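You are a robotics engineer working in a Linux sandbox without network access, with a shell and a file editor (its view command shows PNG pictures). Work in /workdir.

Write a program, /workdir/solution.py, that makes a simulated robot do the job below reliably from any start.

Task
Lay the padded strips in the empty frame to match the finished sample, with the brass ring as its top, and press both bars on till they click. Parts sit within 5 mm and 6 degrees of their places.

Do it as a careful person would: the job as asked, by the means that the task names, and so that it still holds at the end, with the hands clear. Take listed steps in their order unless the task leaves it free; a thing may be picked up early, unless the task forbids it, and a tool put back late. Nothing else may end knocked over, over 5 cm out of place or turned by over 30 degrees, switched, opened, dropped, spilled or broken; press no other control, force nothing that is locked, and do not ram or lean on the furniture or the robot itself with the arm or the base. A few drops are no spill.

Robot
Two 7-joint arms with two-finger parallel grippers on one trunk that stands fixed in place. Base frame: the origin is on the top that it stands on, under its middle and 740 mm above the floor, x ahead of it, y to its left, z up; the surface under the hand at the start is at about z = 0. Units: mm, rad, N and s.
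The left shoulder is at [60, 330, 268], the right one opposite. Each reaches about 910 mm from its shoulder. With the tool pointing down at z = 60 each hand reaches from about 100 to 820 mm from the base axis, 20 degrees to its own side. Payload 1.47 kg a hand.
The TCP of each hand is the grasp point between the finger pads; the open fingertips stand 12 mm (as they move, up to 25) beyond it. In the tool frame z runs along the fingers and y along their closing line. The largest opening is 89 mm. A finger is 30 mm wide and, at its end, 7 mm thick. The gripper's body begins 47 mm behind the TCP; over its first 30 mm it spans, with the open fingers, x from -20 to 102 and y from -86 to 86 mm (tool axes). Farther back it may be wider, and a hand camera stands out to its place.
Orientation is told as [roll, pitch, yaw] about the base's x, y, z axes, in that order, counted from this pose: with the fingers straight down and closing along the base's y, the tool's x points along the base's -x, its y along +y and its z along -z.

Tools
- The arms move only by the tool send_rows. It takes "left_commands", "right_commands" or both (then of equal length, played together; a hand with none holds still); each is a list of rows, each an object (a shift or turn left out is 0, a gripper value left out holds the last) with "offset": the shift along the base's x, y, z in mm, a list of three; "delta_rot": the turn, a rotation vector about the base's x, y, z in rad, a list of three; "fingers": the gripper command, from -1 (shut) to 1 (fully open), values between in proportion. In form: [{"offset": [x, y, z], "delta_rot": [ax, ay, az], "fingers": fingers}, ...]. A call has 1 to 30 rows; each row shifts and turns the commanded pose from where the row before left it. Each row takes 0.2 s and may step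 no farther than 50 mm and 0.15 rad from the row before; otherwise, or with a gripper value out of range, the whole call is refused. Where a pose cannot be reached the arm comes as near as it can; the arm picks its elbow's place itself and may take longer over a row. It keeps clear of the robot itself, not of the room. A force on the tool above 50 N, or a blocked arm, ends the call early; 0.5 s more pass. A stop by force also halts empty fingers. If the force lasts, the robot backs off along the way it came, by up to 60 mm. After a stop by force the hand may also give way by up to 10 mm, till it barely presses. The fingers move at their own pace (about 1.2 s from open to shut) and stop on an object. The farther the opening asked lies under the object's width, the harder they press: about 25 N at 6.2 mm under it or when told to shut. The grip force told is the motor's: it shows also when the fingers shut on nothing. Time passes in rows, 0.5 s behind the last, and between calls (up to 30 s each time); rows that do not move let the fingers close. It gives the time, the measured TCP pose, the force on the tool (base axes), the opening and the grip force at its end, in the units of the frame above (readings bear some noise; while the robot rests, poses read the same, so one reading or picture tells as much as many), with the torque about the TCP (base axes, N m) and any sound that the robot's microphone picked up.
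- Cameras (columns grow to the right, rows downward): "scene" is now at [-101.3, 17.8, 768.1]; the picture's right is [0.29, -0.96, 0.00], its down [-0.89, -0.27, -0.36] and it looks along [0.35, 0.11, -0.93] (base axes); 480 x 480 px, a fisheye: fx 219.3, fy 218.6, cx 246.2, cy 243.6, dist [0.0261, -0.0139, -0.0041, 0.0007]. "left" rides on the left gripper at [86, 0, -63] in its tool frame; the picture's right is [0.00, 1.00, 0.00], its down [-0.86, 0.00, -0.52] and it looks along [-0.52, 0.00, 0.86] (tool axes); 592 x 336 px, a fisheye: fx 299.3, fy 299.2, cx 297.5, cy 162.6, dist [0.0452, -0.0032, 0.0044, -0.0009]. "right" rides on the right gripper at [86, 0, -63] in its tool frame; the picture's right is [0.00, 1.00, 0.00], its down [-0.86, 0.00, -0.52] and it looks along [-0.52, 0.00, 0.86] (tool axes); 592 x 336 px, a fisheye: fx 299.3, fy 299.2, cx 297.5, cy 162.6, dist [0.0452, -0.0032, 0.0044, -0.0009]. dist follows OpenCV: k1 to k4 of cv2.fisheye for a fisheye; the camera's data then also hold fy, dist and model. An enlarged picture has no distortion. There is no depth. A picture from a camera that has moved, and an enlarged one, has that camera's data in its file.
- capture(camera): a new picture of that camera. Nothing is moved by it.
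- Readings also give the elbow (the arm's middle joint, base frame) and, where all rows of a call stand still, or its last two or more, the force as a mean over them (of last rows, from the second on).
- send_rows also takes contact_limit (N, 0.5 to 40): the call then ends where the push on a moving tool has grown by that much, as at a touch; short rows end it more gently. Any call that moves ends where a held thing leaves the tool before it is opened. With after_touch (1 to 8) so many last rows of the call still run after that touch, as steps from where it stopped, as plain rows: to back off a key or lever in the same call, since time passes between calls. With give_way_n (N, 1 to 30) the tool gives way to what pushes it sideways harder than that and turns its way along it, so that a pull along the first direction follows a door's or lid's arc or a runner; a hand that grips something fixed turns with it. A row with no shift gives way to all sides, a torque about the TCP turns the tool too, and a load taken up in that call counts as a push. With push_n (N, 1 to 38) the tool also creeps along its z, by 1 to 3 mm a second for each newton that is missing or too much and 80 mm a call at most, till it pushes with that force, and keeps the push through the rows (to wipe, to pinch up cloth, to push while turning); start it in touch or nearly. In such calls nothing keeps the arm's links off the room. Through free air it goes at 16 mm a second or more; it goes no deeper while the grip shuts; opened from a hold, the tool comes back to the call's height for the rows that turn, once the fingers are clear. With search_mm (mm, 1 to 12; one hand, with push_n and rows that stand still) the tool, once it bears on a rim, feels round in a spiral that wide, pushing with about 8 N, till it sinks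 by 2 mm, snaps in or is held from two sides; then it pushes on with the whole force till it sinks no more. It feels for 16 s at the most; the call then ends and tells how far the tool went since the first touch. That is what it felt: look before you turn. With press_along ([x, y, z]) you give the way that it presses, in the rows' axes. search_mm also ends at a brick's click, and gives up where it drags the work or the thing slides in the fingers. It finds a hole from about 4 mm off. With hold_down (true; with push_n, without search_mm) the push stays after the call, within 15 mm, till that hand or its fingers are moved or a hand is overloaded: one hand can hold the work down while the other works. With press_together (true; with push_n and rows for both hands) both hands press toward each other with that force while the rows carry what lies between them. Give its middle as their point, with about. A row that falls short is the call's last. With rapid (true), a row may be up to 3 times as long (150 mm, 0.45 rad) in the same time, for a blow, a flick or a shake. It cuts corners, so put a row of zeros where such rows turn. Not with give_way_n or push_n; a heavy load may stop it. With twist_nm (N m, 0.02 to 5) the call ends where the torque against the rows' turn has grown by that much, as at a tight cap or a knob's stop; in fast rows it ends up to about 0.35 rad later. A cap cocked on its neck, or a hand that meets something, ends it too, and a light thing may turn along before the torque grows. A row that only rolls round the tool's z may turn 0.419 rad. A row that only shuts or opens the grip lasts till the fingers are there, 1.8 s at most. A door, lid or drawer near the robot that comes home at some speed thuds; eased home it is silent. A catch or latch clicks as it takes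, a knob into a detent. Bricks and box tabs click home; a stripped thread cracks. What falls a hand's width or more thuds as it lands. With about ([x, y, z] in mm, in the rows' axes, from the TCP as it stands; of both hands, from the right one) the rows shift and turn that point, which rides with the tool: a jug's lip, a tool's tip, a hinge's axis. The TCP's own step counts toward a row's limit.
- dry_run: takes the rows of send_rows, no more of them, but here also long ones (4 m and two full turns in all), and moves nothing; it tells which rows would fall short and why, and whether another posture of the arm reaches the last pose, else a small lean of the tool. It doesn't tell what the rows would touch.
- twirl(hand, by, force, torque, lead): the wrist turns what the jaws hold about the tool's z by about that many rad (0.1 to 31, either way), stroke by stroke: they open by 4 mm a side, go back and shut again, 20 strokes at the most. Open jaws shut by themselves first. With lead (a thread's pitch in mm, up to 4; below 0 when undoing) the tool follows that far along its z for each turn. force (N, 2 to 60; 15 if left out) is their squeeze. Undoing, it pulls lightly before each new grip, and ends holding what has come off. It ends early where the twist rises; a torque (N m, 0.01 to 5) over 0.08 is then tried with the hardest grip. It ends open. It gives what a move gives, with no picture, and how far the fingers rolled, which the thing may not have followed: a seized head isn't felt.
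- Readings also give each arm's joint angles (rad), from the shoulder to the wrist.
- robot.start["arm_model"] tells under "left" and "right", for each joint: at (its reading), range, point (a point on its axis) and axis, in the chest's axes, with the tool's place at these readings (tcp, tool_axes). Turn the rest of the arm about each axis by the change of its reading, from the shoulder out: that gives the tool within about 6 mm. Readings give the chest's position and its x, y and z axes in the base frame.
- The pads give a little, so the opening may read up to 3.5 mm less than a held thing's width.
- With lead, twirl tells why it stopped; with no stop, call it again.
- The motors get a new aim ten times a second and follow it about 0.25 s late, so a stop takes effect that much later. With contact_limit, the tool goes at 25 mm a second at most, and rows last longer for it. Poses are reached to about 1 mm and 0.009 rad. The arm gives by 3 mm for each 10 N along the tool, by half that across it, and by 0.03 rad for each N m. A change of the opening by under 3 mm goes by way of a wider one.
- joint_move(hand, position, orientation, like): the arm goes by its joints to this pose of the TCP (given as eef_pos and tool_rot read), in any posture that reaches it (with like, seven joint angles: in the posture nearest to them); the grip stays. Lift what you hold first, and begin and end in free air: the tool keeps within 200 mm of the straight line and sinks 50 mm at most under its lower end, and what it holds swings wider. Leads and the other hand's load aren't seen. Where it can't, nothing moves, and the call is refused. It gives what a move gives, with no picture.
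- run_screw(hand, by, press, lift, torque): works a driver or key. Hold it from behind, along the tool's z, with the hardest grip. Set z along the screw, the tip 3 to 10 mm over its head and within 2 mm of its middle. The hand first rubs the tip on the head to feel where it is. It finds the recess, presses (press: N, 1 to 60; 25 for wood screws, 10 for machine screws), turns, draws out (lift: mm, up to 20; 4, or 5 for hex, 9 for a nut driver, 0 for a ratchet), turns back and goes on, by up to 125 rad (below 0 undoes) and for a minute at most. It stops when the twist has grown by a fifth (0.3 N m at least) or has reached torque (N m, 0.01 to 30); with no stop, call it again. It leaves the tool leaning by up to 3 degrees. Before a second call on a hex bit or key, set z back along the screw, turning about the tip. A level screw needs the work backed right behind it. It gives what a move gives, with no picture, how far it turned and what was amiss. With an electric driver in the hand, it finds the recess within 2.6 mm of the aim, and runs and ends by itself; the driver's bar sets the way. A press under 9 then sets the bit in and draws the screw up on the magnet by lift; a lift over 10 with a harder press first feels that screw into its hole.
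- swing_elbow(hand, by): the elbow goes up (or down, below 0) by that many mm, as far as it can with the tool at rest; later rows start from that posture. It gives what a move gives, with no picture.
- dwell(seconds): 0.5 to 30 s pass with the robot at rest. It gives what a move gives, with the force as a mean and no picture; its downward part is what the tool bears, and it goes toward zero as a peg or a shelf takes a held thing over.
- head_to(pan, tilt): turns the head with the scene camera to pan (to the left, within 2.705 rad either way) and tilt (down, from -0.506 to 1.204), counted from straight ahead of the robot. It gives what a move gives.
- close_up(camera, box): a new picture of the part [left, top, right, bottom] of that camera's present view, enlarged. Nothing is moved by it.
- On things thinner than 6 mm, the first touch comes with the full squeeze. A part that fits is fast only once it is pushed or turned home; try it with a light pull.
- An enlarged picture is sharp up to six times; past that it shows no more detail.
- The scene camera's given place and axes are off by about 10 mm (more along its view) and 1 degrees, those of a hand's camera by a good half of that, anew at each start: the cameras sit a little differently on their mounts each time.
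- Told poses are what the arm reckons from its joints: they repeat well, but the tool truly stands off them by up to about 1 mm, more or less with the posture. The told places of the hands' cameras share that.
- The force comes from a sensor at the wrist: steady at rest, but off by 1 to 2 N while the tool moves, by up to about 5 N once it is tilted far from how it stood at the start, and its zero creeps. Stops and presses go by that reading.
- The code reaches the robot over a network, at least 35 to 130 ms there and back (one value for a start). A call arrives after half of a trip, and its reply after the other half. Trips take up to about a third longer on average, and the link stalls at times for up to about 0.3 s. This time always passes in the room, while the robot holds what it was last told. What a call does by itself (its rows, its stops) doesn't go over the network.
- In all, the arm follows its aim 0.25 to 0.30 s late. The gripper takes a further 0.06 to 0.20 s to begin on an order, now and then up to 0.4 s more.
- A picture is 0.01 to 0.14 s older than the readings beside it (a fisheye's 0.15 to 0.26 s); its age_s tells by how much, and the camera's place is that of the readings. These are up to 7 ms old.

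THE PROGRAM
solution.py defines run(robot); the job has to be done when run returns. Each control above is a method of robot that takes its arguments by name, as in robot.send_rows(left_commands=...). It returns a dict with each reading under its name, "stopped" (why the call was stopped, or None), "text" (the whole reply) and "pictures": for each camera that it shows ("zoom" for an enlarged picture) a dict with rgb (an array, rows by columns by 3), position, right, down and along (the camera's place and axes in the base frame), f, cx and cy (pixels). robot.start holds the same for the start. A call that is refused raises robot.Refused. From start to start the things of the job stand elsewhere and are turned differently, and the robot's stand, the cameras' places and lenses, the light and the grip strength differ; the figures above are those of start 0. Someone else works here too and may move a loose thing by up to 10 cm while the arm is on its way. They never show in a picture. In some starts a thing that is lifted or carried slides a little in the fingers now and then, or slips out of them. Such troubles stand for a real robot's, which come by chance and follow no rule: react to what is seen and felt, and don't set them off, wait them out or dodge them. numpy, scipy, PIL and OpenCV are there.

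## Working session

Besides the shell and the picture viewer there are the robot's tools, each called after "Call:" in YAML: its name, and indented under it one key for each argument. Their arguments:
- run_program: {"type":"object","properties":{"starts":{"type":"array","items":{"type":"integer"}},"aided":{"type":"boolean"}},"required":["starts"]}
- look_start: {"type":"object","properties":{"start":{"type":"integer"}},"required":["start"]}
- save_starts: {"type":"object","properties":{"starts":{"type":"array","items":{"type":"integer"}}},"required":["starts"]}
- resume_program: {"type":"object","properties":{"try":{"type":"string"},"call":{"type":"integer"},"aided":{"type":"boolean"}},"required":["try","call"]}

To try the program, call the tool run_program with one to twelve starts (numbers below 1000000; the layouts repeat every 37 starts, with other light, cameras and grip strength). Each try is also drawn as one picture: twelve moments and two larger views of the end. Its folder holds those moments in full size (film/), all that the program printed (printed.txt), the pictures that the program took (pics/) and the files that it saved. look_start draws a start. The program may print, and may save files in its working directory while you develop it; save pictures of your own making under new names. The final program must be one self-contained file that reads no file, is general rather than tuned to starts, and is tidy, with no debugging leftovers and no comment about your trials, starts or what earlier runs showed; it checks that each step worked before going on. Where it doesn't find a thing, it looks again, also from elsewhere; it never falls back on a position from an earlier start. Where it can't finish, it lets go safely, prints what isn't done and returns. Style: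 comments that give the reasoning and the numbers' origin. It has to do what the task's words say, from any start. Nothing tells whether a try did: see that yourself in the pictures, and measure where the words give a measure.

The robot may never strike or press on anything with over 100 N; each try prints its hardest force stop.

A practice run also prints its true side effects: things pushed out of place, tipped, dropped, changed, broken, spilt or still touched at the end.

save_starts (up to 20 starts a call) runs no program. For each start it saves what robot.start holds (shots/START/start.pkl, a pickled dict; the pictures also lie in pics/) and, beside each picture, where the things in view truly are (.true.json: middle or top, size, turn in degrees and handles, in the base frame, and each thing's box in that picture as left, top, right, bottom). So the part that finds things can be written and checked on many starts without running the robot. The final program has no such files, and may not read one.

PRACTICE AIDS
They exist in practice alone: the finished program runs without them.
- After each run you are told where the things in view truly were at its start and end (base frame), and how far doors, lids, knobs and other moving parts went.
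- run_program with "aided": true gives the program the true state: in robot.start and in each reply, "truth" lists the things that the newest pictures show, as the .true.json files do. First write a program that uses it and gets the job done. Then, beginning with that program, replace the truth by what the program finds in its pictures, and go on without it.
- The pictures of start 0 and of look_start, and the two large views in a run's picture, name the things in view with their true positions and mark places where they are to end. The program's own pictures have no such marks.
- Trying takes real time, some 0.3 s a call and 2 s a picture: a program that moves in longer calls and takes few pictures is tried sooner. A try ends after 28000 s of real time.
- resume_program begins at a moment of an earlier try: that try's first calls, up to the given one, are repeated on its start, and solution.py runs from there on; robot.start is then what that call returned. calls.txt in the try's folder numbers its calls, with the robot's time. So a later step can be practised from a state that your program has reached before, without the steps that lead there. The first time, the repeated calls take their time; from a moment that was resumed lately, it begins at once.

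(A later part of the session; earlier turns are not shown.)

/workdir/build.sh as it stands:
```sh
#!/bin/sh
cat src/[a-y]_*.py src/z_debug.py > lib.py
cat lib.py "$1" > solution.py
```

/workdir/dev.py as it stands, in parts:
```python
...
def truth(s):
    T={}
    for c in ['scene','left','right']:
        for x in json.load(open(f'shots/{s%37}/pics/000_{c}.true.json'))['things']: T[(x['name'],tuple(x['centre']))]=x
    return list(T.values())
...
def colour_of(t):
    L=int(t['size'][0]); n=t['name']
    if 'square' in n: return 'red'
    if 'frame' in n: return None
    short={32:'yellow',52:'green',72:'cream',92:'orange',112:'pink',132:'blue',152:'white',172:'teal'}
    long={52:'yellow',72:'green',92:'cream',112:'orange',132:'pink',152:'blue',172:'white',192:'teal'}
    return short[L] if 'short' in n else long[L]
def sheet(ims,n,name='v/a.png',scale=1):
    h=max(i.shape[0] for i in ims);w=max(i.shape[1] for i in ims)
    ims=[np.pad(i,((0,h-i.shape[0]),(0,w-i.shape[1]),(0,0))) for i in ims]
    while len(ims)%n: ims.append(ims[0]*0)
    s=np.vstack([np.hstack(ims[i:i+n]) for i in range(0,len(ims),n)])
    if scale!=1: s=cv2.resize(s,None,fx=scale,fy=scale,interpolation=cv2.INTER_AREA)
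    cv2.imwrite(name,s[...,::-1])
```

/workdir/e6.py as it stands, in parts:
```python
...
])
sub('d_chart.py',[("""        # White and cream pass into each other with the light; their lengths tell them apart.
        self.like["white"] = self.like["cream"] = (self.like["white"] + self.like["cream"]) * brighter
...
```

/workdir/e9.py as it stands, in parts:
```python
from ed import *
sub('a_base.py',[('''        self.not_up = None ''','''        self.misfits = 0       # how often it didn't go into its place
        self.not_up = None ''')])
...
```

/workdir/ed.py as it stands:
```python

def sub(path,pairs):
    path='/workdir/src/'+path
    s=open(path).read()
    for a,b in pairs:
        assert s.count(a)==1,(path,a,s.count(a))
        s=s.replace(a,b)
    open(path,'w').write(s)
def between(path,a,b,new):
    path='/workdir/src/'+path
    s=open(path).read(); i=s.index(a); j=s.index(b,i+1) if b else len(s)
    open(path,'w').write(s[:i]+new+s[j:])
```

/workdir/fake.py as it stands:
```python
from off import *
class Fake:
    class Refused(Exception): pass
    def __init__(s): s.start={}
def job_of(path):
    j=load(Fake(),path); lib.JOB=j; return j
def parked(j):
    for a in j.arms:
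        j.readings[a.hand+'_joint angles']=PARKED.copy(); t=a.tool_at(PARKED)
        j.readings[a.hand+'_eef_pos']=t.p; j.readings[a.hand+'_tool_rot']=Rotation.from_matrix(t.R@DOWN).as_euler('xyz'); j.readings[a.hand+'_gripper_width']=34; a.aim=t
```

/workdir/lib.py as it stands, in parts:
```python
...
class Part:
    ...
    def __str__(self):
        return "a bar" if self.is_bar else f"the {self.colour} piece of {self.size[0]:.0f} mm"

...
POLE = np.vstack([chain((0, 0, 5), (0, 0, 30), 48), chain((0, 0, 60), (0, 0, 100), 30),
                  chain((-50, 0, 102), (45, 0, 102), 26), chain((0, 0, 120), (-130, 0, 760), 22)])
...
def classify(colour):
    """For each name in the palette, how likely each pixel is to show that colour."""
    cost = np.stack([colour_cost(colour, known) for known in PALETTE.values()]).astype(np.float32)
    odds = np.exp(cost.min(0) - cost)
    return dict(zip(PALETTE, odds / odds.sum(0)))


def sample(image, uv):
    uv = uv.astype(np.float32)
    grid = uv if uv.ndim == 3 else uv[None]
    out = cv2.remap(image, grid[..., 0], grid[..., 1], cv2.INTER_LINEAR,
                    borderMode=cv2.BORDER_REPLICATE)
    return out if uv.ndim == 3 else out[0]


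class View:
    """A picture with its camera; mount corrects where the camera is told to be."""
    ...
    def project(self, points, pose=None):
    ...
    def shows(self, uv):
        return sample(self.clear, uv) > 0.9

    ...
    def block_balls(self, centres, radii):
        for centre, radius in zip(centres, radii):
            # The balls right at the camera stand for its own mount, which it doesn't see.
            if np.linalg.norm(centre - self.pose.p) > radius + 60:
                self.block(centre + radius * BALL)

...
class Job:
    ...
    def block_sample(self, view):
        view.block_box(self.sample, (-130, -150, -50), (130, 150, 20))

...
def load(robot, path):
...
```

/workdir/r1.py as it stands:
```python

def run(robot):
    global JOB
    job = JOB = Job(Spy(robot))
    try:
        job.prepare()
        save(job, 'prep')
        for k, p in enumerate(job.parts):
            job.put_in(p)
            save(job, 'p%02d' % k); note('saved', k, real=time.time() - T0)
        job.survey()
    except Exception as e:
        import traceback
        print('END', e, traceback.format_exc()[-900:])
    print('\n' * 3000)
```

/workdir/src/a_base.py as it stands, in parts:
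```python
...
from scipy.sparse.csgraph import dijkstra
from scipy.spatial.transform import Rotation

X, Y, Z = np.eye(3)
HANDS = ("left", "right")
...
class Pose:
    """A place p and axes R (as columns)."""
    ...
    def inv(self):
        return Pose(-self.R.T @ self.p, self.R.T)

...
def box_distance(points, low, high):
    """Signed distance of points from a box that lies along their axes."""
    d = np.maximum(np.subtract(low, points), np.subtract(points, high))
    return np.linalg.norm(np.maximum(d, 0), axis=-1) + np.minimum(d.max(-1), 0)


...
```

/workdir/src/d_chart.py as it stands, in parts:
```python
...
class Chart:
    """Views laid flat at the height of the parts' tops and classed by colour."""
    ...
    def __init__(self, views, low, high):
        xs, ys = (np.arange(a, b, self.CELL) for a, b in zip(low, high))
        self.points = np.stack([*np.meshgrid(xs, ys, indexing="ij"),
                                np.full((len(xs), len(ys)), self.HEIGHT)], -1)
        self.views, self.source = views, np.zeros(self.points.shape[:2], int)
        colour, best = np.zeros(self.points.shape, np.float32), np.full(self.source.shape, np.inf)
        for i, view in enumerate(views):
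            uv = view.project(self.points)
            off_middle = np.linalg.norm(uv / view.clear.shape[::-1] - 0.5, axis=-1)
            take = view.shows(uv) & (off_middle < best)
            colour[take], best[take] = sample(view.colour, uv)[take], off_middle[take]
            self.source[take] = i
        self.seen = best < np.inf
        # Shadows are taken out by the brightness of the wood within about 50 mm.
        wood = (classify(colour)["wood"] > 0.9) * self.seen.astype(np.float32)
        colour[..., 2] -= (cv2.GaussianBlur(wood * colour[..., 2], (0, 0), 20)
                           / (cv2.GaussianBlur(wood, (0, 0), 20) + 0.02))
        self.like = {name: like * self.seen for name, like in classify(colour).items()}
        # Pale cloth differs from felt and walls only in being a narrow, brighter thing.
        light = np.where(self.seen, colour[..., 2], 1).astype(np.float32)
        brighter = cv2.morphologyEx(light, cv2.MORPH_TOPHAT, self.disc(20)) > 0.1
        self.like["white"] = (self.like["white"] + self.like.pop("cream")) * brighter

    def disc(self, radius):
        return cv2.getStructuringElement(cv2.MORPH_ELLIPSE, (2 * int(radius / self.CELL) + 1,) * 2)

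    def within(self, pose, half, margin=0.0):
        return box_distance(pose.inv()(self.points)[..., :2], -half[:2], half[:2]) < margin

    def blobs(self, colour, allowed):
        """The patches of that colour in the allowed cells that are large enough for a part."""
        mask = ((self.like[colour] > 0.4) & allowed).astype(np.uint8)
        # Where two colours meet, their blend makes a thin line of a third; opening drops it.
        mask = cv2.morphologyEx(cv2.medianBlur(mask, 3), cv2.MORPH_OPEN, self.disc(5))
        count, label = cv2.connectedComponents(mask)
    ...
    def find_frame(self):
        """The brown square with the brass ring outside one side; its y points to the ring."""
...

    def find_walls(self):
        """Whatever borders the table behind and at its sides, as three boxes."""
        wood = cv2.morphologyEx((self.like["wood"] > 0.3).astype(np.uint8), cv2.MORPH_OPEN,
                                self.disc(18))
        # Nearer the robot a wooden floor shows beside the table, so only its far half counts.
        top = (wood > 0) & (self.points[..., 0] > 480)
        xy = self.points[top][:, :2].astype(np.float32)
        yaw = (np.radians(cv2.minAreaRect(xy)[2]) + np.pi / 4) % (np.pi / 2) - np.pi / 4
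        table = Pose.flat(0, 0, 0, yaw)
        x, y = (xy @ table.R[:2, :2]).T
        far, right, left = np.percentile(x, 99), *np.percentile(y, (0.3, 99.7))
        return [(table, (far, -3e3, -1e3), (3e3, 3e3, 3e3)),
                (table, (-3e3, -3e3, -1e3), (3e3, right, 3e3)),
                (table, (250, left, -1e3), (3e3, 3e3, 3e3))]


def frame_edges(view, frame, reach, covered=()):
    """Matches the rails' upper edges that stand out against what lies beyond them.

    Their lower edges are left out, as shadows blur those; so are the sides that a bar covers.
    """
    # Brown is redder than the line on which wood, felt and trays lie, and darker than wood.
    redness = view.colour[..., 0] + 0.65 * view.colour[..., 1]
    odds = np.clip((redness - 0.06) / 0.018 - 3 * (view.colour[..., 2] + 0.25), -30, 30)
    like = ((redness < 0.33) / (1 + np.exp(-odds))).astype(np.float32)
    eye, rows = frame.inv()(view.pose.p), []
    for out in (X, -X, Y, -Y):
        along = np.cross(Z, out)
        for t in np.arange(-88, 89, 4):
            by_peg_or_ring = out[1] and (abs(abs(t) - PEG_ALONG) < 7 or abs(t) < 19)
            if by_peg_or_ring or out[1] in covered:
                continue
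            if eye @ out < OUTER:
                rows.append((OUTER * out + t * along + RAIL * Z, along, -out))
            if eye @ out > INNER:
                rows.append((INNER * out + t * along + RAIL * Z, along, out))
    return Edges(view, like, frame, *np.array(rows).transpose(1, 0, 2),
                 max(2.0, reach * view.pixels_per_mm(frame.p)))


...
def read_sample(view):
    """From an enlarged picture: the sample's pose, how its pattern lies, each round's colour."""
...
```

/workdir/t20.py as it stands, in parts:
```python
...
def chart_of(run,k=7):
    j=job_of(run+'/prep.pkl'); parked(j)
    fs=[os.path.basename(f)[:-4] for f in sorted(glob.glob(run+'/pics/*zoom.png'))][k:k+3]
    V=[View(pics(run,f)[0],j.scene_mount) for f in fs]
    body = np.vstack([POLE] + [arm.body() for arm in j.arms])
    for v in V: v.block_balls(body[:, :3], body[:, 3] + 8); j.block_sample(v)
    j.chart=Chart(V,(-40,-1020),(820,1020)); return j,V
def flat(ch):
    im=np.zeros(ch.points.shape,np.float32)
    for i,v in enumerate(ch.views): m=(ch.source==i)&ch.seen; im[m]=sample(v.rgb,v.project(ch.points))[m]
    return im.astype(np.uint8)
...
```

```bash
cd /workdir && for d in runs/*; do echo -n "$(basename $d):$(ls $d/pics/*zoom.png 2>/dev/null | wc -l) "; done; echo; ls *.py | tr '\n' ' '; du -sh runs; df -h /workdir | tail -1; python3 t20.py runs/023_start2
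```

```text
002_start1:0 004_start0:4 005_start4:4 006_start0:5 007_start0:5 008_start0:1 009_start0:0 010_start16:2 011_start0:4 011_start1:4 011_start10:4 011_start11:4 011_start2:4 011_start3:4 011_start4:4 011_start5:4 011_start6:4 011_start7:4 011_start8:4 011_start9:4 012_start0:13 013_start0:10 013_start4:10 014_start4:7 015_start4:9 016_start4:0 017_start0:10 017_start1:10 018_start0:13 018_start1:10 019_start1:16 019_start4:13 020_start1:0 021_start1:3 022_start1:0 023_start0:10 023_start2:31 023_start29:10 023_start4:16 
dev.py e1.py e2.py e3.py e4.py e5.py e6.py e7.py e8.py e9.py ed.py fake.py geo.py lib.py off.py r1.py r2.py r3.py solution.py t1.py t10.py t11.py t12.py t13.py t14.py t15.py t16.py t17.py t18.py t19.py t2.py t20.py t21.py t3.py t4.py t5.py t6.py t7.py t8.py t9.py t_arm.py t_chart.py t_col.py t_col2.py t_frame.py t_keys.py t_mask.py x1.py xp.py 656M	runs
/dev/vda        252G  2.2G   80G   3% /
(622, 66) [[-0.09000000357627869, 0.09000000357627869, 0.33000001311302185], [-0.07999999821186066, 0.07999999821186066, 0.2199999988079071], [0.009999999776482582, -0.019999999552965164, -0.12999999523162842]]
(622, 66) [[-0.11999999731779099, 0.12999999523162842, 0.20999999344348907], [-0.10000000149011612, 0.11999999731779099, 0.07999999821186066], [-0.0, -0.0, -0.33000001311302185]]
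(542, -456) [[-0.10000000149011612, 0.10000000149011612, -0.20999999344348907], [-0.09000000357627869, 0.09000000357627869, -0.1599999964237213], [-0.0, -0.0, -0.07999999821186066]]
(542, -456) [[-0.10000000149011612, 0.11999999731779099, 0.03999999910593033], [-0.07999999821186066, 0.07999999821186066, 0.07000000029802322], [-0.009999999776482582, -0.0, 0.12999999523162842]]
(341, 162) [[-0.1599999964237213, 0.25999999046325684, -0.8600000143051147], [-0.18000000715255737, 0.25999999046325684, 0.25], [-0.17000000178813934, 0.25, 0.25]]
(341, 162) [[-0.17000000178813934, 0.2800000011920929, -1.0499999523162842], [-0.18000000715255737, 0.28999999165534973, 0.12999999523162842], [-0.17000000178813934, 0.27000001072883606, 0.11999999731779099]]
(437, 152) [[-0.18000000715255737, 0.25999999046325684, -0.18000000715255737], [-0.17000000178813934, 0.25999999046325684, 0.20999999344348907], [-0.15000000596046448, 0.23999999463558197, 0.1899999976158142]]
(437, 152) [[-0.18000000715255737, 0.30000001192092896, -0.1599999964237213], [-0.17000000178813934, 0.28999999165534973, 0.10999999940395355], [-0.17000000178813934, 0.27000001072883606, 0.07999999821186066]]
<272.5 531.8 16.0|0.000 0.000 0.576> 83.68143620879509 False
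<261.7 516.2 16.0|0.000 0.000 2.271> 71.25921254200188 False
<270.0 582.5 16.0|0.000 0.000 0.000> 25.22003392883464 False
<318.6 -249.8 16.0|0.000 0.000 2.802> 98.81484506382961 False
<347.5 155.0 16.0|0.000 0.000 1.571> 167.66598177397242 False
<440.0 145.0 16.0|0.000 0.000 1.571> 147.80833048991252 False
<485.3 548.0 16.0|0.000 0.000 1.107> 37.4761850606528 False
<513.8 -450.0 16.0|0.000 0.000 3.142> 24.25029042961195 False
<612.5 58.8 16.0|0.000 0.000 1.107> 84.26254966106907 False
```

View /workdir/v/a.png

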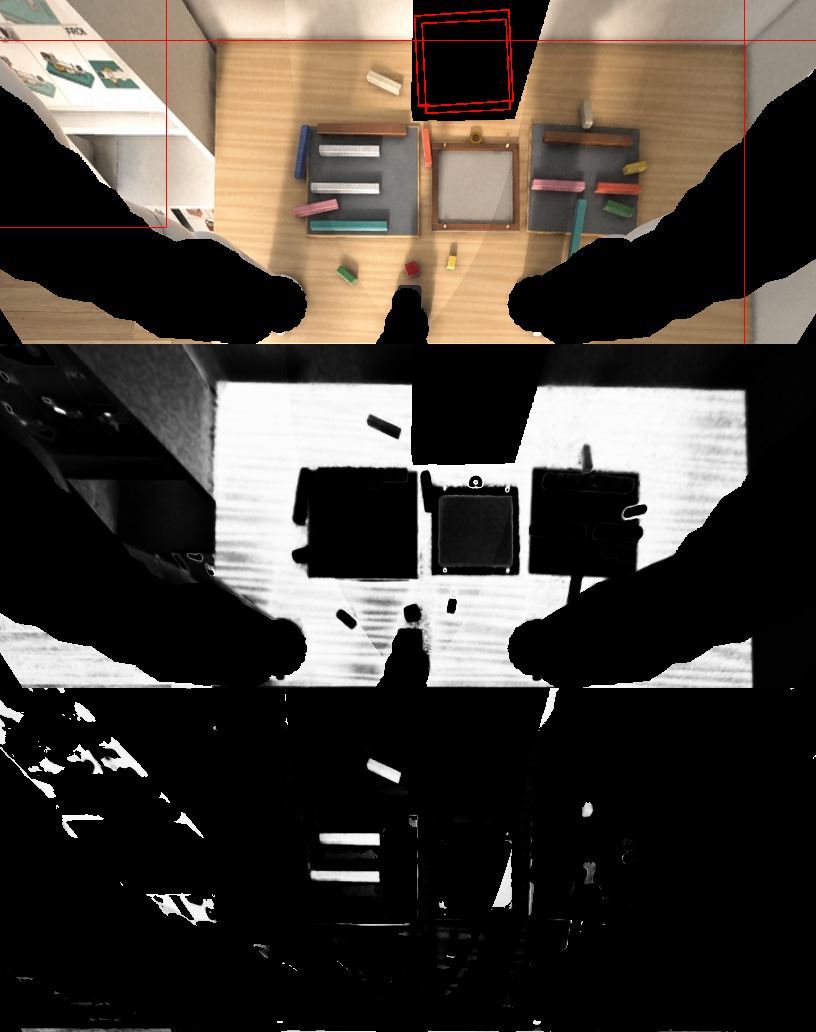

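```bash
cd /workdir && cat t_chart.py | head -30; ls runs/011_start3 runs/011_start3/pics; python3 - <<'E'
import json
for r,k in (('011_start3',None),('023_start2',None)):
    import glob
    for f in sorted(glob.glob(f'/workdir/runs/{r}/pics/*zoom.json'))[:4]:
        c=json.load(open(f)); print(r,f[-14:],{k:c[k] for k in c if k in('f','cx','cy','along')})
E
```

```text
from lib import *
from dev import *
import time,sys
class Rb: pass
ims=[]
SHOW={'red':(255,0,0),'orange':(255,130,0),'pink':(255,150,200),'yellow':(255,255,0),'green':(0,200,0),'teal':(0,200,200),'blue':(60,60,255),'cream':(255,230,170),'white':(255,255,255),'brown':(130,60,20),'wood':(110,100,70),'tray':(70,70,70)}
def render(ch):
    im=sum(ch.like[k][...,None]*np.array(c) for k,c in SHOW.items()); return im.clip(0,255).astype(np.uint8)
for s in (0,2,7,10):
    rb=Rb(); rb.start=pickle.load(open(f'shots/{s}/start.pkl','rb')); rd=dict(rb.start)
    L=pickle.load(open(f'runs/011_start{s}/log.pkl','rb')); rd.update(L[1])
    A=[Arm(rb,h,rd,[]) for h in HANDS]
    t0=time.time()
    V=[View(r['pictures']['zoom']) for r in L[3:6]]
    sv=View(L[6]['pictures']['zoom']); res=read_sample(sv)
    pose,lay,names=res
    0 and print(s,pose.p.round(),rotvec(pose.R.T@np.array([-Y,Z,-X]).T).round(2),lay[:2,:2].ravel(),[n[:2] for n in names],find_sample(View(L[2]['pictures']['scene'])),round(time.time()-t0,1))
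    for v in V:
        b=np.vstack([a.body() for a in A]+[POLE]); v.block_balls(b[:,:3],b[:,3]+10)
        v.block_box(pose,(-135,-150,-60),(135,150,25))
    ch=Chart(V,(-40,-1020),(820,1020))
    fr,sure=ch.find_frame(); W=ch.find_walls()
    t=[t for t in truth(s) if 'frame' in t['name']][0]; a=np.radians(t['yaw']); c=np.array(t['centre'])-turn(Z,a)@[0,15.5,0]
    print('  frame',(fr.p-c)[:2].round(),round(wrap(fr.yaw-a),3),sure,'walls',round(W[0][0].yaw,3),round(W[0][1][0]),round(W[1][2][1]-c[1]),round(W[2][1][1]-c[1]),round(time.time()-t0,1))
    allowed=~ch.within(fr,np.array([OUTER,OUTER]),8)&~ch.within(fr@Pose(Y*RING),np.array([18,18]),4)
    for p,lo,hi in W: allowed&=box_distance(p.inv()(ch.points),lo,hi)>10
    im=render(ch); im[~allowed]//=2
    out=[]
    for col in list(CLOTHS)+['brown']:
        B=ch.blobs(col,allowed); out.append(col[:2]+':'+','.join('%d%s'%(b.length,'c'*int(b.cut)) for b in sorted(B,key=lambda b:b.length)))
runs/011_start3:
calls.txt
film
film.png
log.pkl
pics
printed.txt
solution.py

runs/011_start3/pics:
000_left.json
000_left.png
000_right.json
000_right.png
000_scene.json
000_scene.png
006_scene.json
006_scene.png
007_zoom.json
007_zoom.png
008_zoom.json
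008_zoom.png
009_zoom.json
009_zoom.png
010_zoom.json
010_zoom.png
014_left.json
014_left.png
017_left.json
017_left.png
021_left.json
021_left.png
024_left.json
024_left.png
028_left.json
028_left.png
011_start3 /007_zoom.json {'along': [0.4551, 0.0, -0.8905], 'f': 357.6, 'cx': 452.2, 'cy': 250.6}
011_start3 /008_zoom.json {'along': [0.4551, 0.0, -0.8905], 'f': 415.6, 'cx': 240.3, 'cy': 354.0}
011_start3 /009_zoom.json {'along': [0.4551, 0.0, -0.8905], 'f': 358.4, 'cx': 28.1, 'cy': 250.5}
011_start3 /010_zoom.json {'along': [0.4551, 0.0, -0.8905], 'f': 885.6, 'cx': 526.8, 'cy': 633.7}
023_start2 /007_zoom.json {'along': [0.4529, 0.0007, -0.8916], 'f': 949.6, 'cx': 92.7, 'cy': 635.9}
023_start2 /008_zoom.json {'along': [0.4529, 0.0007, -0.8916], 'f': 320.8, 'cx': 454.4, 'cy': 250.4}
023_start2 /009_zoom.json {'along': [0.4529, 0.0007, -0.8916], 'f': 436.2, 'cx': 240.4, 'cy': 303.5}
023_start2 /010_zoom.json {'along': [0.4529, 0.0007, -0.8916], 'f': 321.5, 'cx': 25.9, 'cy': 250.4}
```

```bash
cd /workdir && python3 - <<'E'
from ed import *
between('d_chart.py','        self.views, self.source = views','    def disc(self',
'''        self.views, self.source = views, np.zeros(self.points.shape[:2], int)
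        self.like, best = {}, np.full(self.source.shape, np.inf)
        # Each view has its own exposure, so they are classed first and joined afterward.
        for i, view in enumerate(views):
            uv = view.project(self.points)
            off_middle = np.linalg.norm(uv / view.clear.shape[::-1] - 0.5, axis=-1)
            take = view.shows(uv) & (off_middle < best)
            best[take], self.source[take] = off_middle[take], i
            for name, like in self.classed(sample(view.colour, uv), view.shows(uv)).items():
                self.like[name] = np.where(take, like, self.like.get(name, np.float32(0)))
        self.seen = best < np.inf

    def classed(self, colour, seen):
        # Shadows are taken out by the brightness of the wood within about 50 mm.
        wood = (classify(colour)["wood"] > 0.9) * seen.astype(np.float32)
        colour[..., 2] -= (cv2.GaussianBlur(wood * colour[..., 2], (0, 0), 20)
                           / (cv2.GaussianBlur(wood, (0, 0), 20) + 0.02))
        like = classify(colour)
        # Pale cloth differs from felt, trays and walls only in being narrow: it is either
        # brighter than what lies on both sides of it, or it has wood on both sides.
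        brighter, on_wood = (cv2.morphologyEx(np.where(seen, image, 1).astype(np.float32),
                                              cv2.MORPH_TOPHAT, self.disc(20))
                             for image in (colour[..., 2], 1 - like["wood"]))
        pale = like["white"] + like.pop("cream")
        like["white"] = np.maximum(pale * (brighter > 0.1), (pale + like["tray"]) * (on_wood > 0.3))
        # Warm light on a wall can come nearer to wood than to any other colour, but not this near.
        like["table"] = np.float32(np.hypot(colour[..., 0], colour[..., 1]) < 0.075)
        return like

''')
between('d_chart.py','    def find_walls(self)','def frame_edges',
'''    def find_walls(self):
        """Whatever borders the table behind and at its sides, as three boxes."""
        top = cv2.morphologyEx(cv2.medianBlur(self.like["table"], 5), cv2.MORPH_OPEN, self.disc(18)) > 0
        # Nearer the robot a wooden floor shows beside the table, so only its far half counts.
        xy = self.points[top & (self.points[..., 0] > 480)][:, :2]
        # Each edge is the median of the outermost points in bands of 20 mm across it.
        def edge(across, along):
            bands = (along // 20).astype(int)
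            return np.array([(along[bands == b].mean(), across[bands == b].max())
                             for b in np.unique(bands)]).T
        along, far = edge(*xy.T)
        table = Pose.flat(0, 0, 0, -np.arctan(theilslopes(far, along)[0]))
        x, y = (xy @ table.R[:2, :2]).T
        far, left, right = (np.median(edge(*way)[1]) for way in ((x, y), (y, x), (-y, x)))
        return [(table, (far, -3e3, -1e3), (3e3, 3e3, 3e3)),
                (table, (-3e3, -3e3, -1e3), (3e3, -right, 3e3)),
                (table, (250, left, -1e3), (3e3, 3e3, 3e3))]


''')
sub('a_base.py',[('from scipy.spatial.transform import Rotation\n','from scipy.spatial.transform import Rotation\nfrom scipy.stats import theilslopes\n')])
E
./build.sh r1.py
cat > t22.py <<'E'
from t20 import *
import time
class Rb: pass
def chart11(s):
    rb=Fake(); rb.start=pickle.load(open(f'shots/{s}/start.pkl','rb')); j=Job(rb); lib.JOB=j
    L=pickle.load(open(f'runs/011_start{s}/log.pkl','rb')); j.readings.update(L[1])
    V=[View(r['pictures']['zoom']) for r in L[3:6]]
    j.sample=read_sample(View(L[6]['pictures']['zoom']))[0]
    body = np.vstack([POLE] + [arm.body() for arm in j.arms])
    for v in V: v.block_balls(body[:, :3], body[:, 3] + 8); j.block_sample(v)
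    j.chart=Chart(V,(-40,-1020),(820,1020)); j.frame=j.chart.find_frame()[0]; return j
def all_jobs():
    for s in range(12): yield s,chart11(s)
    for r in ('023_start0','023_start2','023_start4','023_start29','019_start1'): yield int(r[9:]),chart_of('runs/'+r)[0]
if __name__=='__main__':
    ims=[]
    for s,j in all_jobs():
        ch=j.chart; W=ch.find_walls()
        foot = Pose.flat(*j.sample.p[:2], 0, np.arctan2(*j.sample.R[1::-1, 0]))
        j.furniture[:]=W+[(j.sample, (-118, -125, -200), (118, 145, 8)), (foot, (-105, -75, 0), (105, 150, 35))]
        T=[t for t in truth(s) if colour_of(t) in('white','cream')] 
        B=j.blobs(ch,'white')
        out=[]
        for b in B:
            d=[np.linalg.norm(t['centre'][:2]-b.pose.p[:2]) for t in T]; k=np.argmin(d) if d else 0
            out.append('%d%s=%s'%(b.length,'c'*int(b.cut),int(T[k]['size'][0]) if d and d[k]<60 else '?%s'%b.pose.p[:2].round()))
        print(s,'yaw %.3f far %.0f right %.0f left %.0f width %.0f'%(W[0][0].yaw,W[0][1][0],W[1][2][1],W[2][1][1],W[2][1][1]-W[1][2][1]),' '.join(out))
        im=flat(ch)
        for pose,lo,hi in W: m=np.abs(box_distance(pose.inv()(ch.points),lo,hi))<3; im[m]=(255,0,0)
        im[ch.like['white']>0.4]=(0,255,255)
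        ims.append(im[::-1,::-1])
    sheet(ims,3,scale=0.62)
E
time python3 t22.py
```

```text
0 yaw -0.017 far 734 right -474 left 924 width 1398 94c=92 78=72 152=152
1 yaw 0.003 far 740 right -474 left 880 width 1355 162=172 24=?[439. 390.] 93=92 73=72 150=152
2 yaw -0.012 far 689 right -825 left 499 width 1324 167=172 147=152 61=72 86=92
3 yaw 0.005 far 716 right -463 left 882 width 1345 159c=172 92=92 144=152 67=72
4 yaw -0.018 far 721 right -464 left 911 width 1375 69=72 31=?[304. 321.] 166=172 149=152
5 yaw 0.021 far 760 right -516 left 871 width 1386 71=72 164=172 93=92 142=152
6 yaw -0.018 far 734 right -855 left 512 width 1367 90=92 48=?[268. 246.] 27c=?[246. 528.] 151=152 170=172 74=72
7 yaw -0.016 far 717 right -888 left 392 width 1280 44=?[225. 408.] 43=?[241. 458.] 89=92 166=172 147=152
8 yaw 0.018 far 737 right -593 left 782 width 1376 112=?[  46. -180.] 99=?[  94. -196.] 87=92 16=?[ 346. -174.] 151=152 74=72 169=172
9 yaw 0.003 far 736 right -852 left 523 width 1375 89=92 175=172 152=152 71=72
10 yaw 0.003 far 733 right -879 left 486 width 1365 170=172 150=152 82=92
11 yaw 0.013 far 715 right -566 left 816 width 1382 75=72 170=172 96=92 153=152
0 yaw -0.017 far 732 right -477 left 920 width 1397 96=92 78=72 151=152
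2 yaw -0.012 far 714 right -835 left 492 width 1327 26=?[64. 66.] 38=?[243. 520.] 167=172 147=152 59=72 84=92
4 yaw -0.018 far 726 right -469 left 909 width 1378 69=72 27=?[311. 312.] 169=172 151=152
29 yaw -0.006 far 725 right -856 left 489 width 1345 88=92 172=172 76=72 74=?[ 466. -574.] 150=152
1 yaw 0.003 far 729 right -470 left 883 width 1352 162c=172 93=92 22=?[428. 395.] 73=72 150=152
real	0m14.169s
user	0m14.130s
sys	0m0.356s
```

View /workdir/v/a.png

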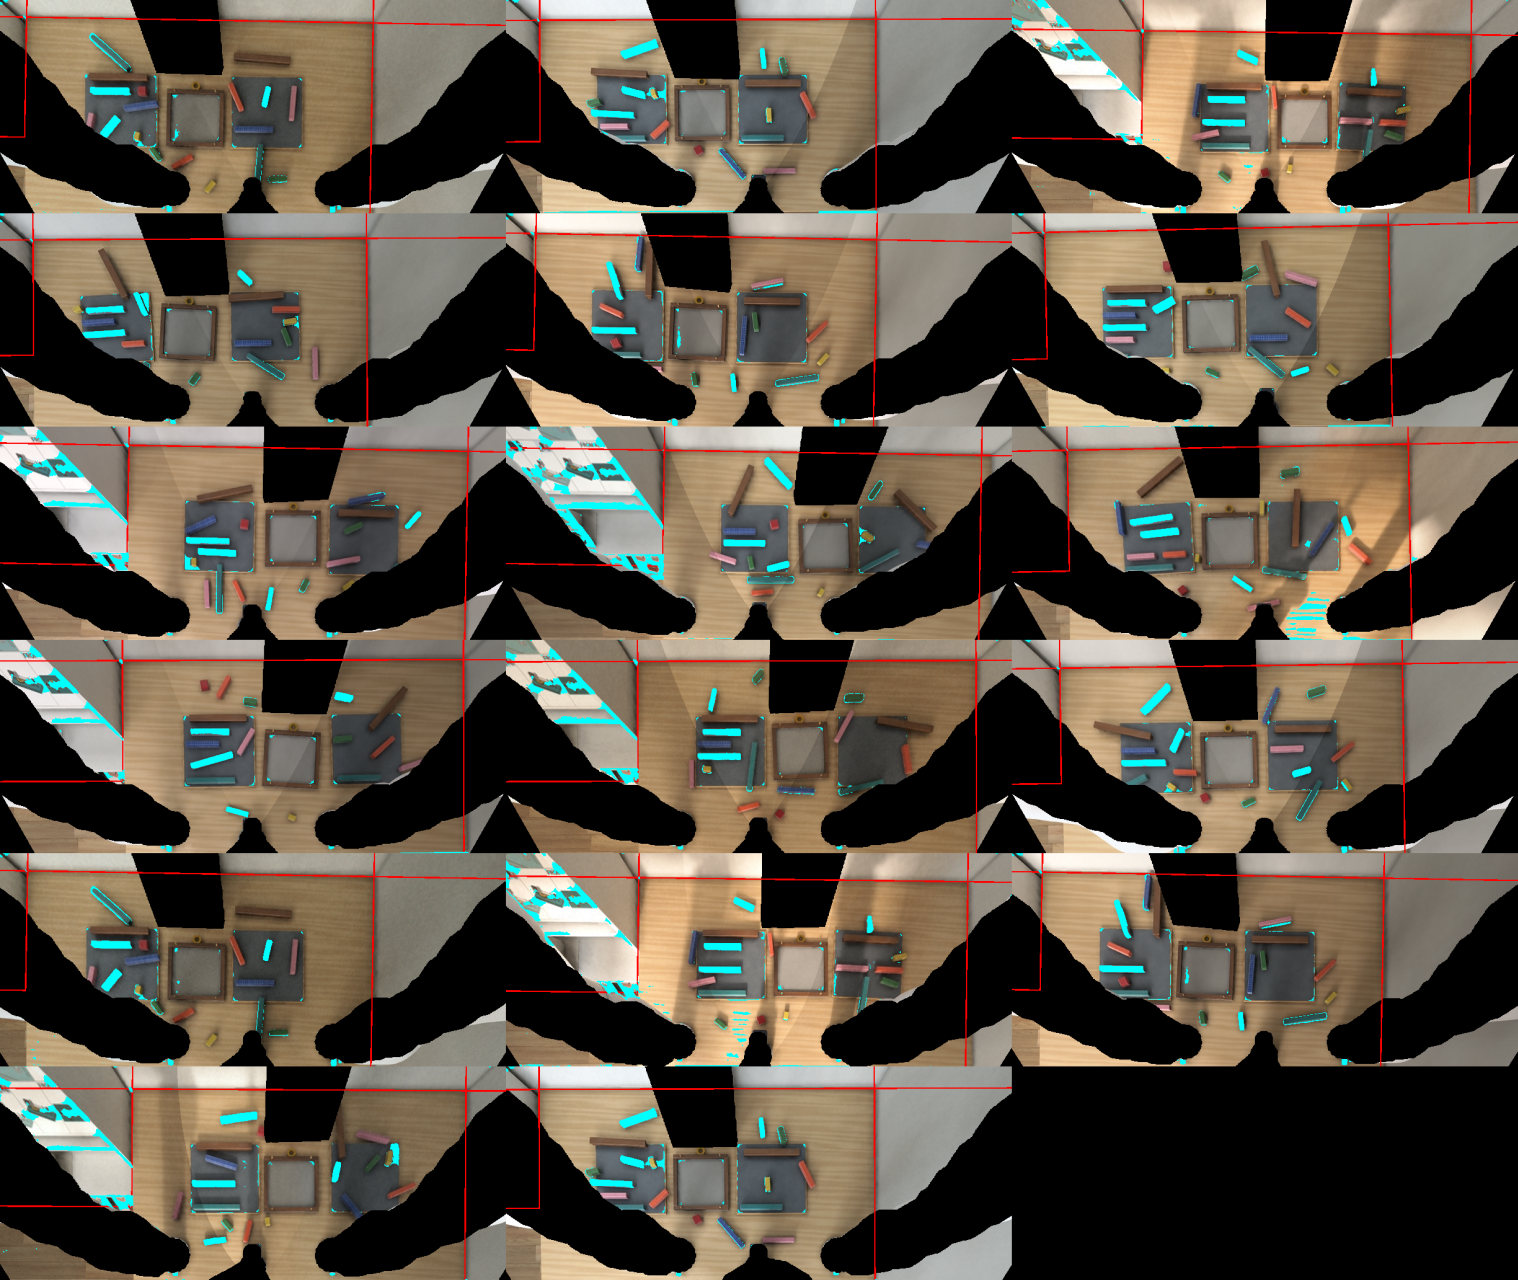

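```bash
cd /workdir && python3 - <<'E'
from ed import *
sub('d_chart.py',[('''        brighter, on_wood = (cv2.morphologyEx(np.where(seen, image, 1).astype(np.float32),
                                              cv2.MORPH_TOPHAT, self.disc(20))
                             for image in (colour[..., 2], 1 - like["wood"]))
''','''        bare = cv2.morphologyEx(like["wood"], cv2.MORPH_OPEN, self.disc(8))
        brighter, on_wood = (cv2.morphologyEx(np.where(seen, image, 1).astype(np.float32),
                                              cv2.MORPH_TOPHAT, self.disc(20))
                             for image in (colour[..., 2], 1 - bare))
'''),('(on_wood > 0.3)','(on_wood > 0.5)')])
E
./build.sh r1.py; python3 t22.py | cut -d' ' -f1,12-
```

```text
0 94c=92 78=72 152=152
1 162=172 93=92 71=72 147=152
2 167=172 147=152 59=72 86=92
3 159c=172 92=92 144=152 65=72
4 69=72 31=?[304. 321.] 166=172 148=152
5 71=72 164=172 93=92 142=152
6 90=92 27c=?[246. 528.] 151=152 170=172 74=72
7 40=?[211. 409.] 17=?[239. 391.] 43=?[241. 458.] 89=92 166=172 147=152
8 87=92 16=?[ 346. -174.] 151=152 74=72 169=172
9 89=92 175=172 152=152 68=72
10 170=172 150=152 81=92
11 75=72 170=172 96=92 151=152
0 96=92 78=72 151=152
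2 38=?[243. 520.] 167=172 147=152 59=72 84=92
4 69=72 27=?[311. 312.] 169=172 149=152
29 87=92 172=172 76=72 149=152
1 162c=172 93=92 73=72 147=152
```

```bash
cd /workdir && grep -h " locate " runs/023_start*/printed.txt runs/021*/printed.txt runs/019*/printed.txt | sed 's/.*locate \(the \)\?//; s/ piece of / /; s/ mm//; s/<\([^ ]*\) \([^ ]*\) \([^|]*\)|[^>]*>/(\1,\2,\3)/' | awk '{o=$0; sub(/.* o=/,"",o); split(o,a," "); f=$0; sub(/.*f=/,"",f); if (a[1]<0.82 || f<0.8) print}' | cut -c1-120 | head -70; grep -h " locate " runs/023_start*/printed.txt runs/021*/printed.txt runs/019*/printed.txt | wc -l
```

```text
white 172 (162.6,509.4,6.7) blob=137.57 length=164.49 o=0.74 e=[0.9 -1] f=0.96
white 172 (161.6,535.1,4.6) blob=137.57 length=196.73 o=0.65 e=[0 0.7] f=0.78
cream 72 (309.8,86.0,23.2) blob=93.85 length=65.45 o=0.37 e=[0.6 0.5] f=0.96
cream 72 (412.4,160.7,14.5) blob=40.10 length=74.03 o=0.33 e=[-1 0.7] f=0.92
cream 72 (414.3,163.1,24.0) blob=40.10 length=47.99 o=0.33 e=[-1 0.9] f=0.75
cream 72 (425.4,163.4,16.3) blob=40.10 length=72.39 o=0.19 e=[0.4 0.5] f=0.75
cream 72 (425.2,147.1,33.7) blob=40.10 length=70.61 o=0.34 e=[-1 0.7] f=0.71
cream 72 (424.9,146.5,34.1) blob=40.10 length=77.80 o=0.32 e=[-1 0.6] f=0.91
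cream 72 (441.1,147.2,33.0) blob=40.10 length=0.00 o=0.00 e=[0 0] f=0.00
green 52 (141.6,180.2,10.5) blob=44.69 length=50.99 o=0.90 e=[1 1] f=0.79
white 172 (436.5,149.7,11.4) blob=151.52 length=170.61 o=0.70 e=[0 1] f=1.00
white 172 (438.1,139.5,25.1) blob=151.52 length=174.69 o=0.62 e=[1 0.1] f=1.00
pink 112 (290.3,242.4,13.5) blob=112.52 length=113.39 o=0.79 e=[1 1] f=0.96
cream 92 (208.2,-100.1,31.5) blob=72.26 length=101.06 o=0.57 e=[-1 0.7] f=1.00
cream 92 (216.1,-102.5,24.7) blob=72.26 length=79.46 o=0.48 e=[0.1 0.8] f=0.97
cream 92 (217.0,-102.8,30.8) blob=72.26 length=98.10 o=0.43 e=[0.2 0.5] f=1.00
cream 92 (329.8,-314.3,10.9) blob=139.20 length=91.92 o=0.39 e=[0.4 0.2] f=0.72
cream 92 (328.7,-99.7,13.3) blob=34.45 length=91.03 o=0.18 e=[0.6 0.2] f=0.81
cream 92 (335.9,-75.3,13.0) blob=34.45 length=0.00 o=0.00 e=[0 0] f=0.00
cream 92 (316.2,-132.5,19.3) blob=34.45 length=100.10 o=0.28 e=[0.7 0.2] f=0.95
cream 92 (341.2,-112.0,33.0) blob=34.45 length=87.99 o=0.22 e=[0.6 0.1] f=0.64
cream 92 (362.1,-85.1,32.0) blob=34.45 length=85.08 o=0.14 e=[0.7 0] f=0.64
cream 92 (334.1,-129.3,36.8) blob=34.45 length=90.33 o=0.18 e=[0.6 0.2] f=0.79
cream 72 (221.1,575.4,16.8) blob=75.75 length=71.33 o=0.63 e=[-1 0.9] f=0.81
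cream 72 (182.6,806.2,21.3) blob=46.11 length=74.59 o=0.43 e=[0.2 0.8] f=1.00
cream 72 (186.0,812.1,21.0) blob=46.11 length=74.12 o=0.43 e=[0.1 0.7] f=1.00
cream 72 (169.1,783.8,13.0) blob=46.11 length=0.00 o=0.00 e=[0 0] f=0.00
cream 72 (314.3,551.4,5.0) blob=81.05 length=75.13 o=0.53 e=[0.6 1] f=0.94
cream 72 (366.5,556.3,27.4) blob=37.10 length=77.77 o=0.64 e=[0.6 0.6] f=0.92
cream 72 (365.6,565.0,30.5) blob=37.10 length=89.68 o=0.58 e=[0.6 0.6] f=0.90
cream 72 (366.8,544.9,16.8) blob=37.10 length=80.65 o=0.69 e=[0.6 1] f=0.96
cream 72 (306.3,-91.6,14.3) blob=49.49 length=77.37 o=0.39 e=[0.1 0.5] f=1.00
cream 72 (315.6,-94.5,18.5) blob=49.49 length=78.62 o=0.41 e=[0.2 0.7] f=1.00
cream 72 (294.9,-96.5,21.2) blob=49.49 length=84.34 o=0.44 e=[0.1 0.6] f=1.00
cream 72 (290.5,-112.5,45.2) blob=49.49 length=71.48 o=0.35 e=[0.2 0.2] f=0.98
cream 72 (304.3,-111.8,44.9) blob=49.49 length=74.57 o=0.43 e=[0.2 0.7] f=0.98
cream 72 (284.9,-112.0,44.7) blob=49.49 length=74.88 o=0.45 e=[0.1 0.9] f=0.98
cream 72 (298.2,-85.2,27.5) blob=53.19 length=84.53 o=0.55 e=[1 0.3] f=1.00
cream 72 (288.9,-85.8,24.6) blob=53.19 length=72.81 o=0.53 e=[1 0.2] f=1.00
cream 72 (307.6,-85.1,32.2) blob=53.19 length=90.43 o=0.46 e=[0.7 0.3] f=1.00
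cream 72 (290.4,-84.4,46.1) blob=53.19 length=84.27 o=0.54 e=[1 0.2] f=1.00
cream 72 (284.2,-86.4,40.9) blob=53.19 length=70.34 o=0.51 e=[1 0.2] f=1.00
cream 72 (302.4,-84.6,40.4) blob=53.19 length=80.49 o=0.47 e=[0.9 0.1] f=1.00
cream 72 (402.8,-313.6,18.3) blob=34.47 length=71.69 o=0.51 e=[0.4 0.2] f=0.85
cream 72 (417.5,-312.9,20.7) blob=34.47 length=71.80 o=0.55 e=[0.6 0.2] f=0.87
cream 72 (385.6,-314.5,14.4) blob=34.47 length=72.56 o=0.50 e=[0.4 0.2] f=0.81
white 172 (332.9,152.5,7.3) blob=174.59 length=184.89 o=0.43 e=[0.2 1] f=1.00
cream 92 (102.1,156.3,4.0) blob=80.84 length=91.83 o=0.81 e=[1 1] f=1.00
teal 192 (371.7,-52.6,32.7) blob=93.71 length=190.68 o=0.73 e=[-1 -1] f=1.00
teal 192 (425.2,-47.7,34.2) blob=93.71 length=183.18 o=0.75 e=[1 -1] f=0.94
teal 192 (436.0,-140.4,9.6) blob=191.61 length=198.52 o=0.71 e=[0.8 0.3] f=0.97
teal 192 (426.7,-154.1,28.2) blob=191.61 length=192.65 o=0.75 e=[0.7 1] f=0.94
white 172 (529.2,561.0,17.9) blob=135.13 length=168.29 o=0.66 e=[1 0] f=0.97
white 172 (548.4,564.8,12.7) blob=135.13 length=171.32 o=0.71 e=[0 1] f=0.82
white 172 (514.1,555.6,19.0) blob=135.13 length=169.75 o=0.59 e=[0.4 0.1] f=1.00
cream 92 (320.9,346.8,35.6) blob=130.98 length=112.38 o=0.43 e=[0.6 0.3] f=1.00
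cream 72 (140.5,95.3,9.2) blob=67.61 length=70.02 o=0.77 e=[1 1] f=0.77
a bar (591.9,425.0,11.6) blob=204.43 length=214.67 o=0.89 e=[-1 1] f=0.79
a bar (602.9,425.5,12.0) blob=204.43 length=224.77 o=0.78 e=[0 -1] f=1.00
blue 132 (114.2,81.4,8.9) blob=65.81 length=132.63 o=0.62 e=[-1 0] f=1.00
blue 132 (140.7,103.4,10.5) blob=65.81 length=138.38 o=0.77 e=[-1 1] f=0.98
blue 132 (85.9,56.8,9.3) blob=65.81 length=137.57 o=0.66 e=[0.6 -1] f=0.87
teal 192 (241.5,528.0,11.9) blob=158.04 length=194.14 o=0.72 e=[-1 0.1] f=0.78
teal 192 (241.6,510.6,11.8) blob=158.04 length=196.66 o=0.61 e=[0.2 0.1] f=0.83
teal 192 (443.1,231.1,9.0) blob=185.10 length=200.60 o=0.69 e=[0.3 1] f=1.00
teal 192 (434.0,273.2,25.5) blob=185.10 length=228.88 o=0.75 e=[-1 0.5] f=1.00
white 172 (425.3,484.4,26.6) blob=88.57 length=177.68 o=0.52 e=[0.3 1] f=0.86
white 172 (438.5,534.3,14.3) blob=88.57 length=170.46 o=0.44 e=[0 1] f=1.00
white 172 (417.4,450.7,14.4) blob=88.57 length=175.50 o=0.71 e=[0.9 0.9] f=0.85
white 152 (410.3,483.6,7.3) blob=30.11 length=142.48 o=0.29 e=[-1 0.2] f=0.81
194
```

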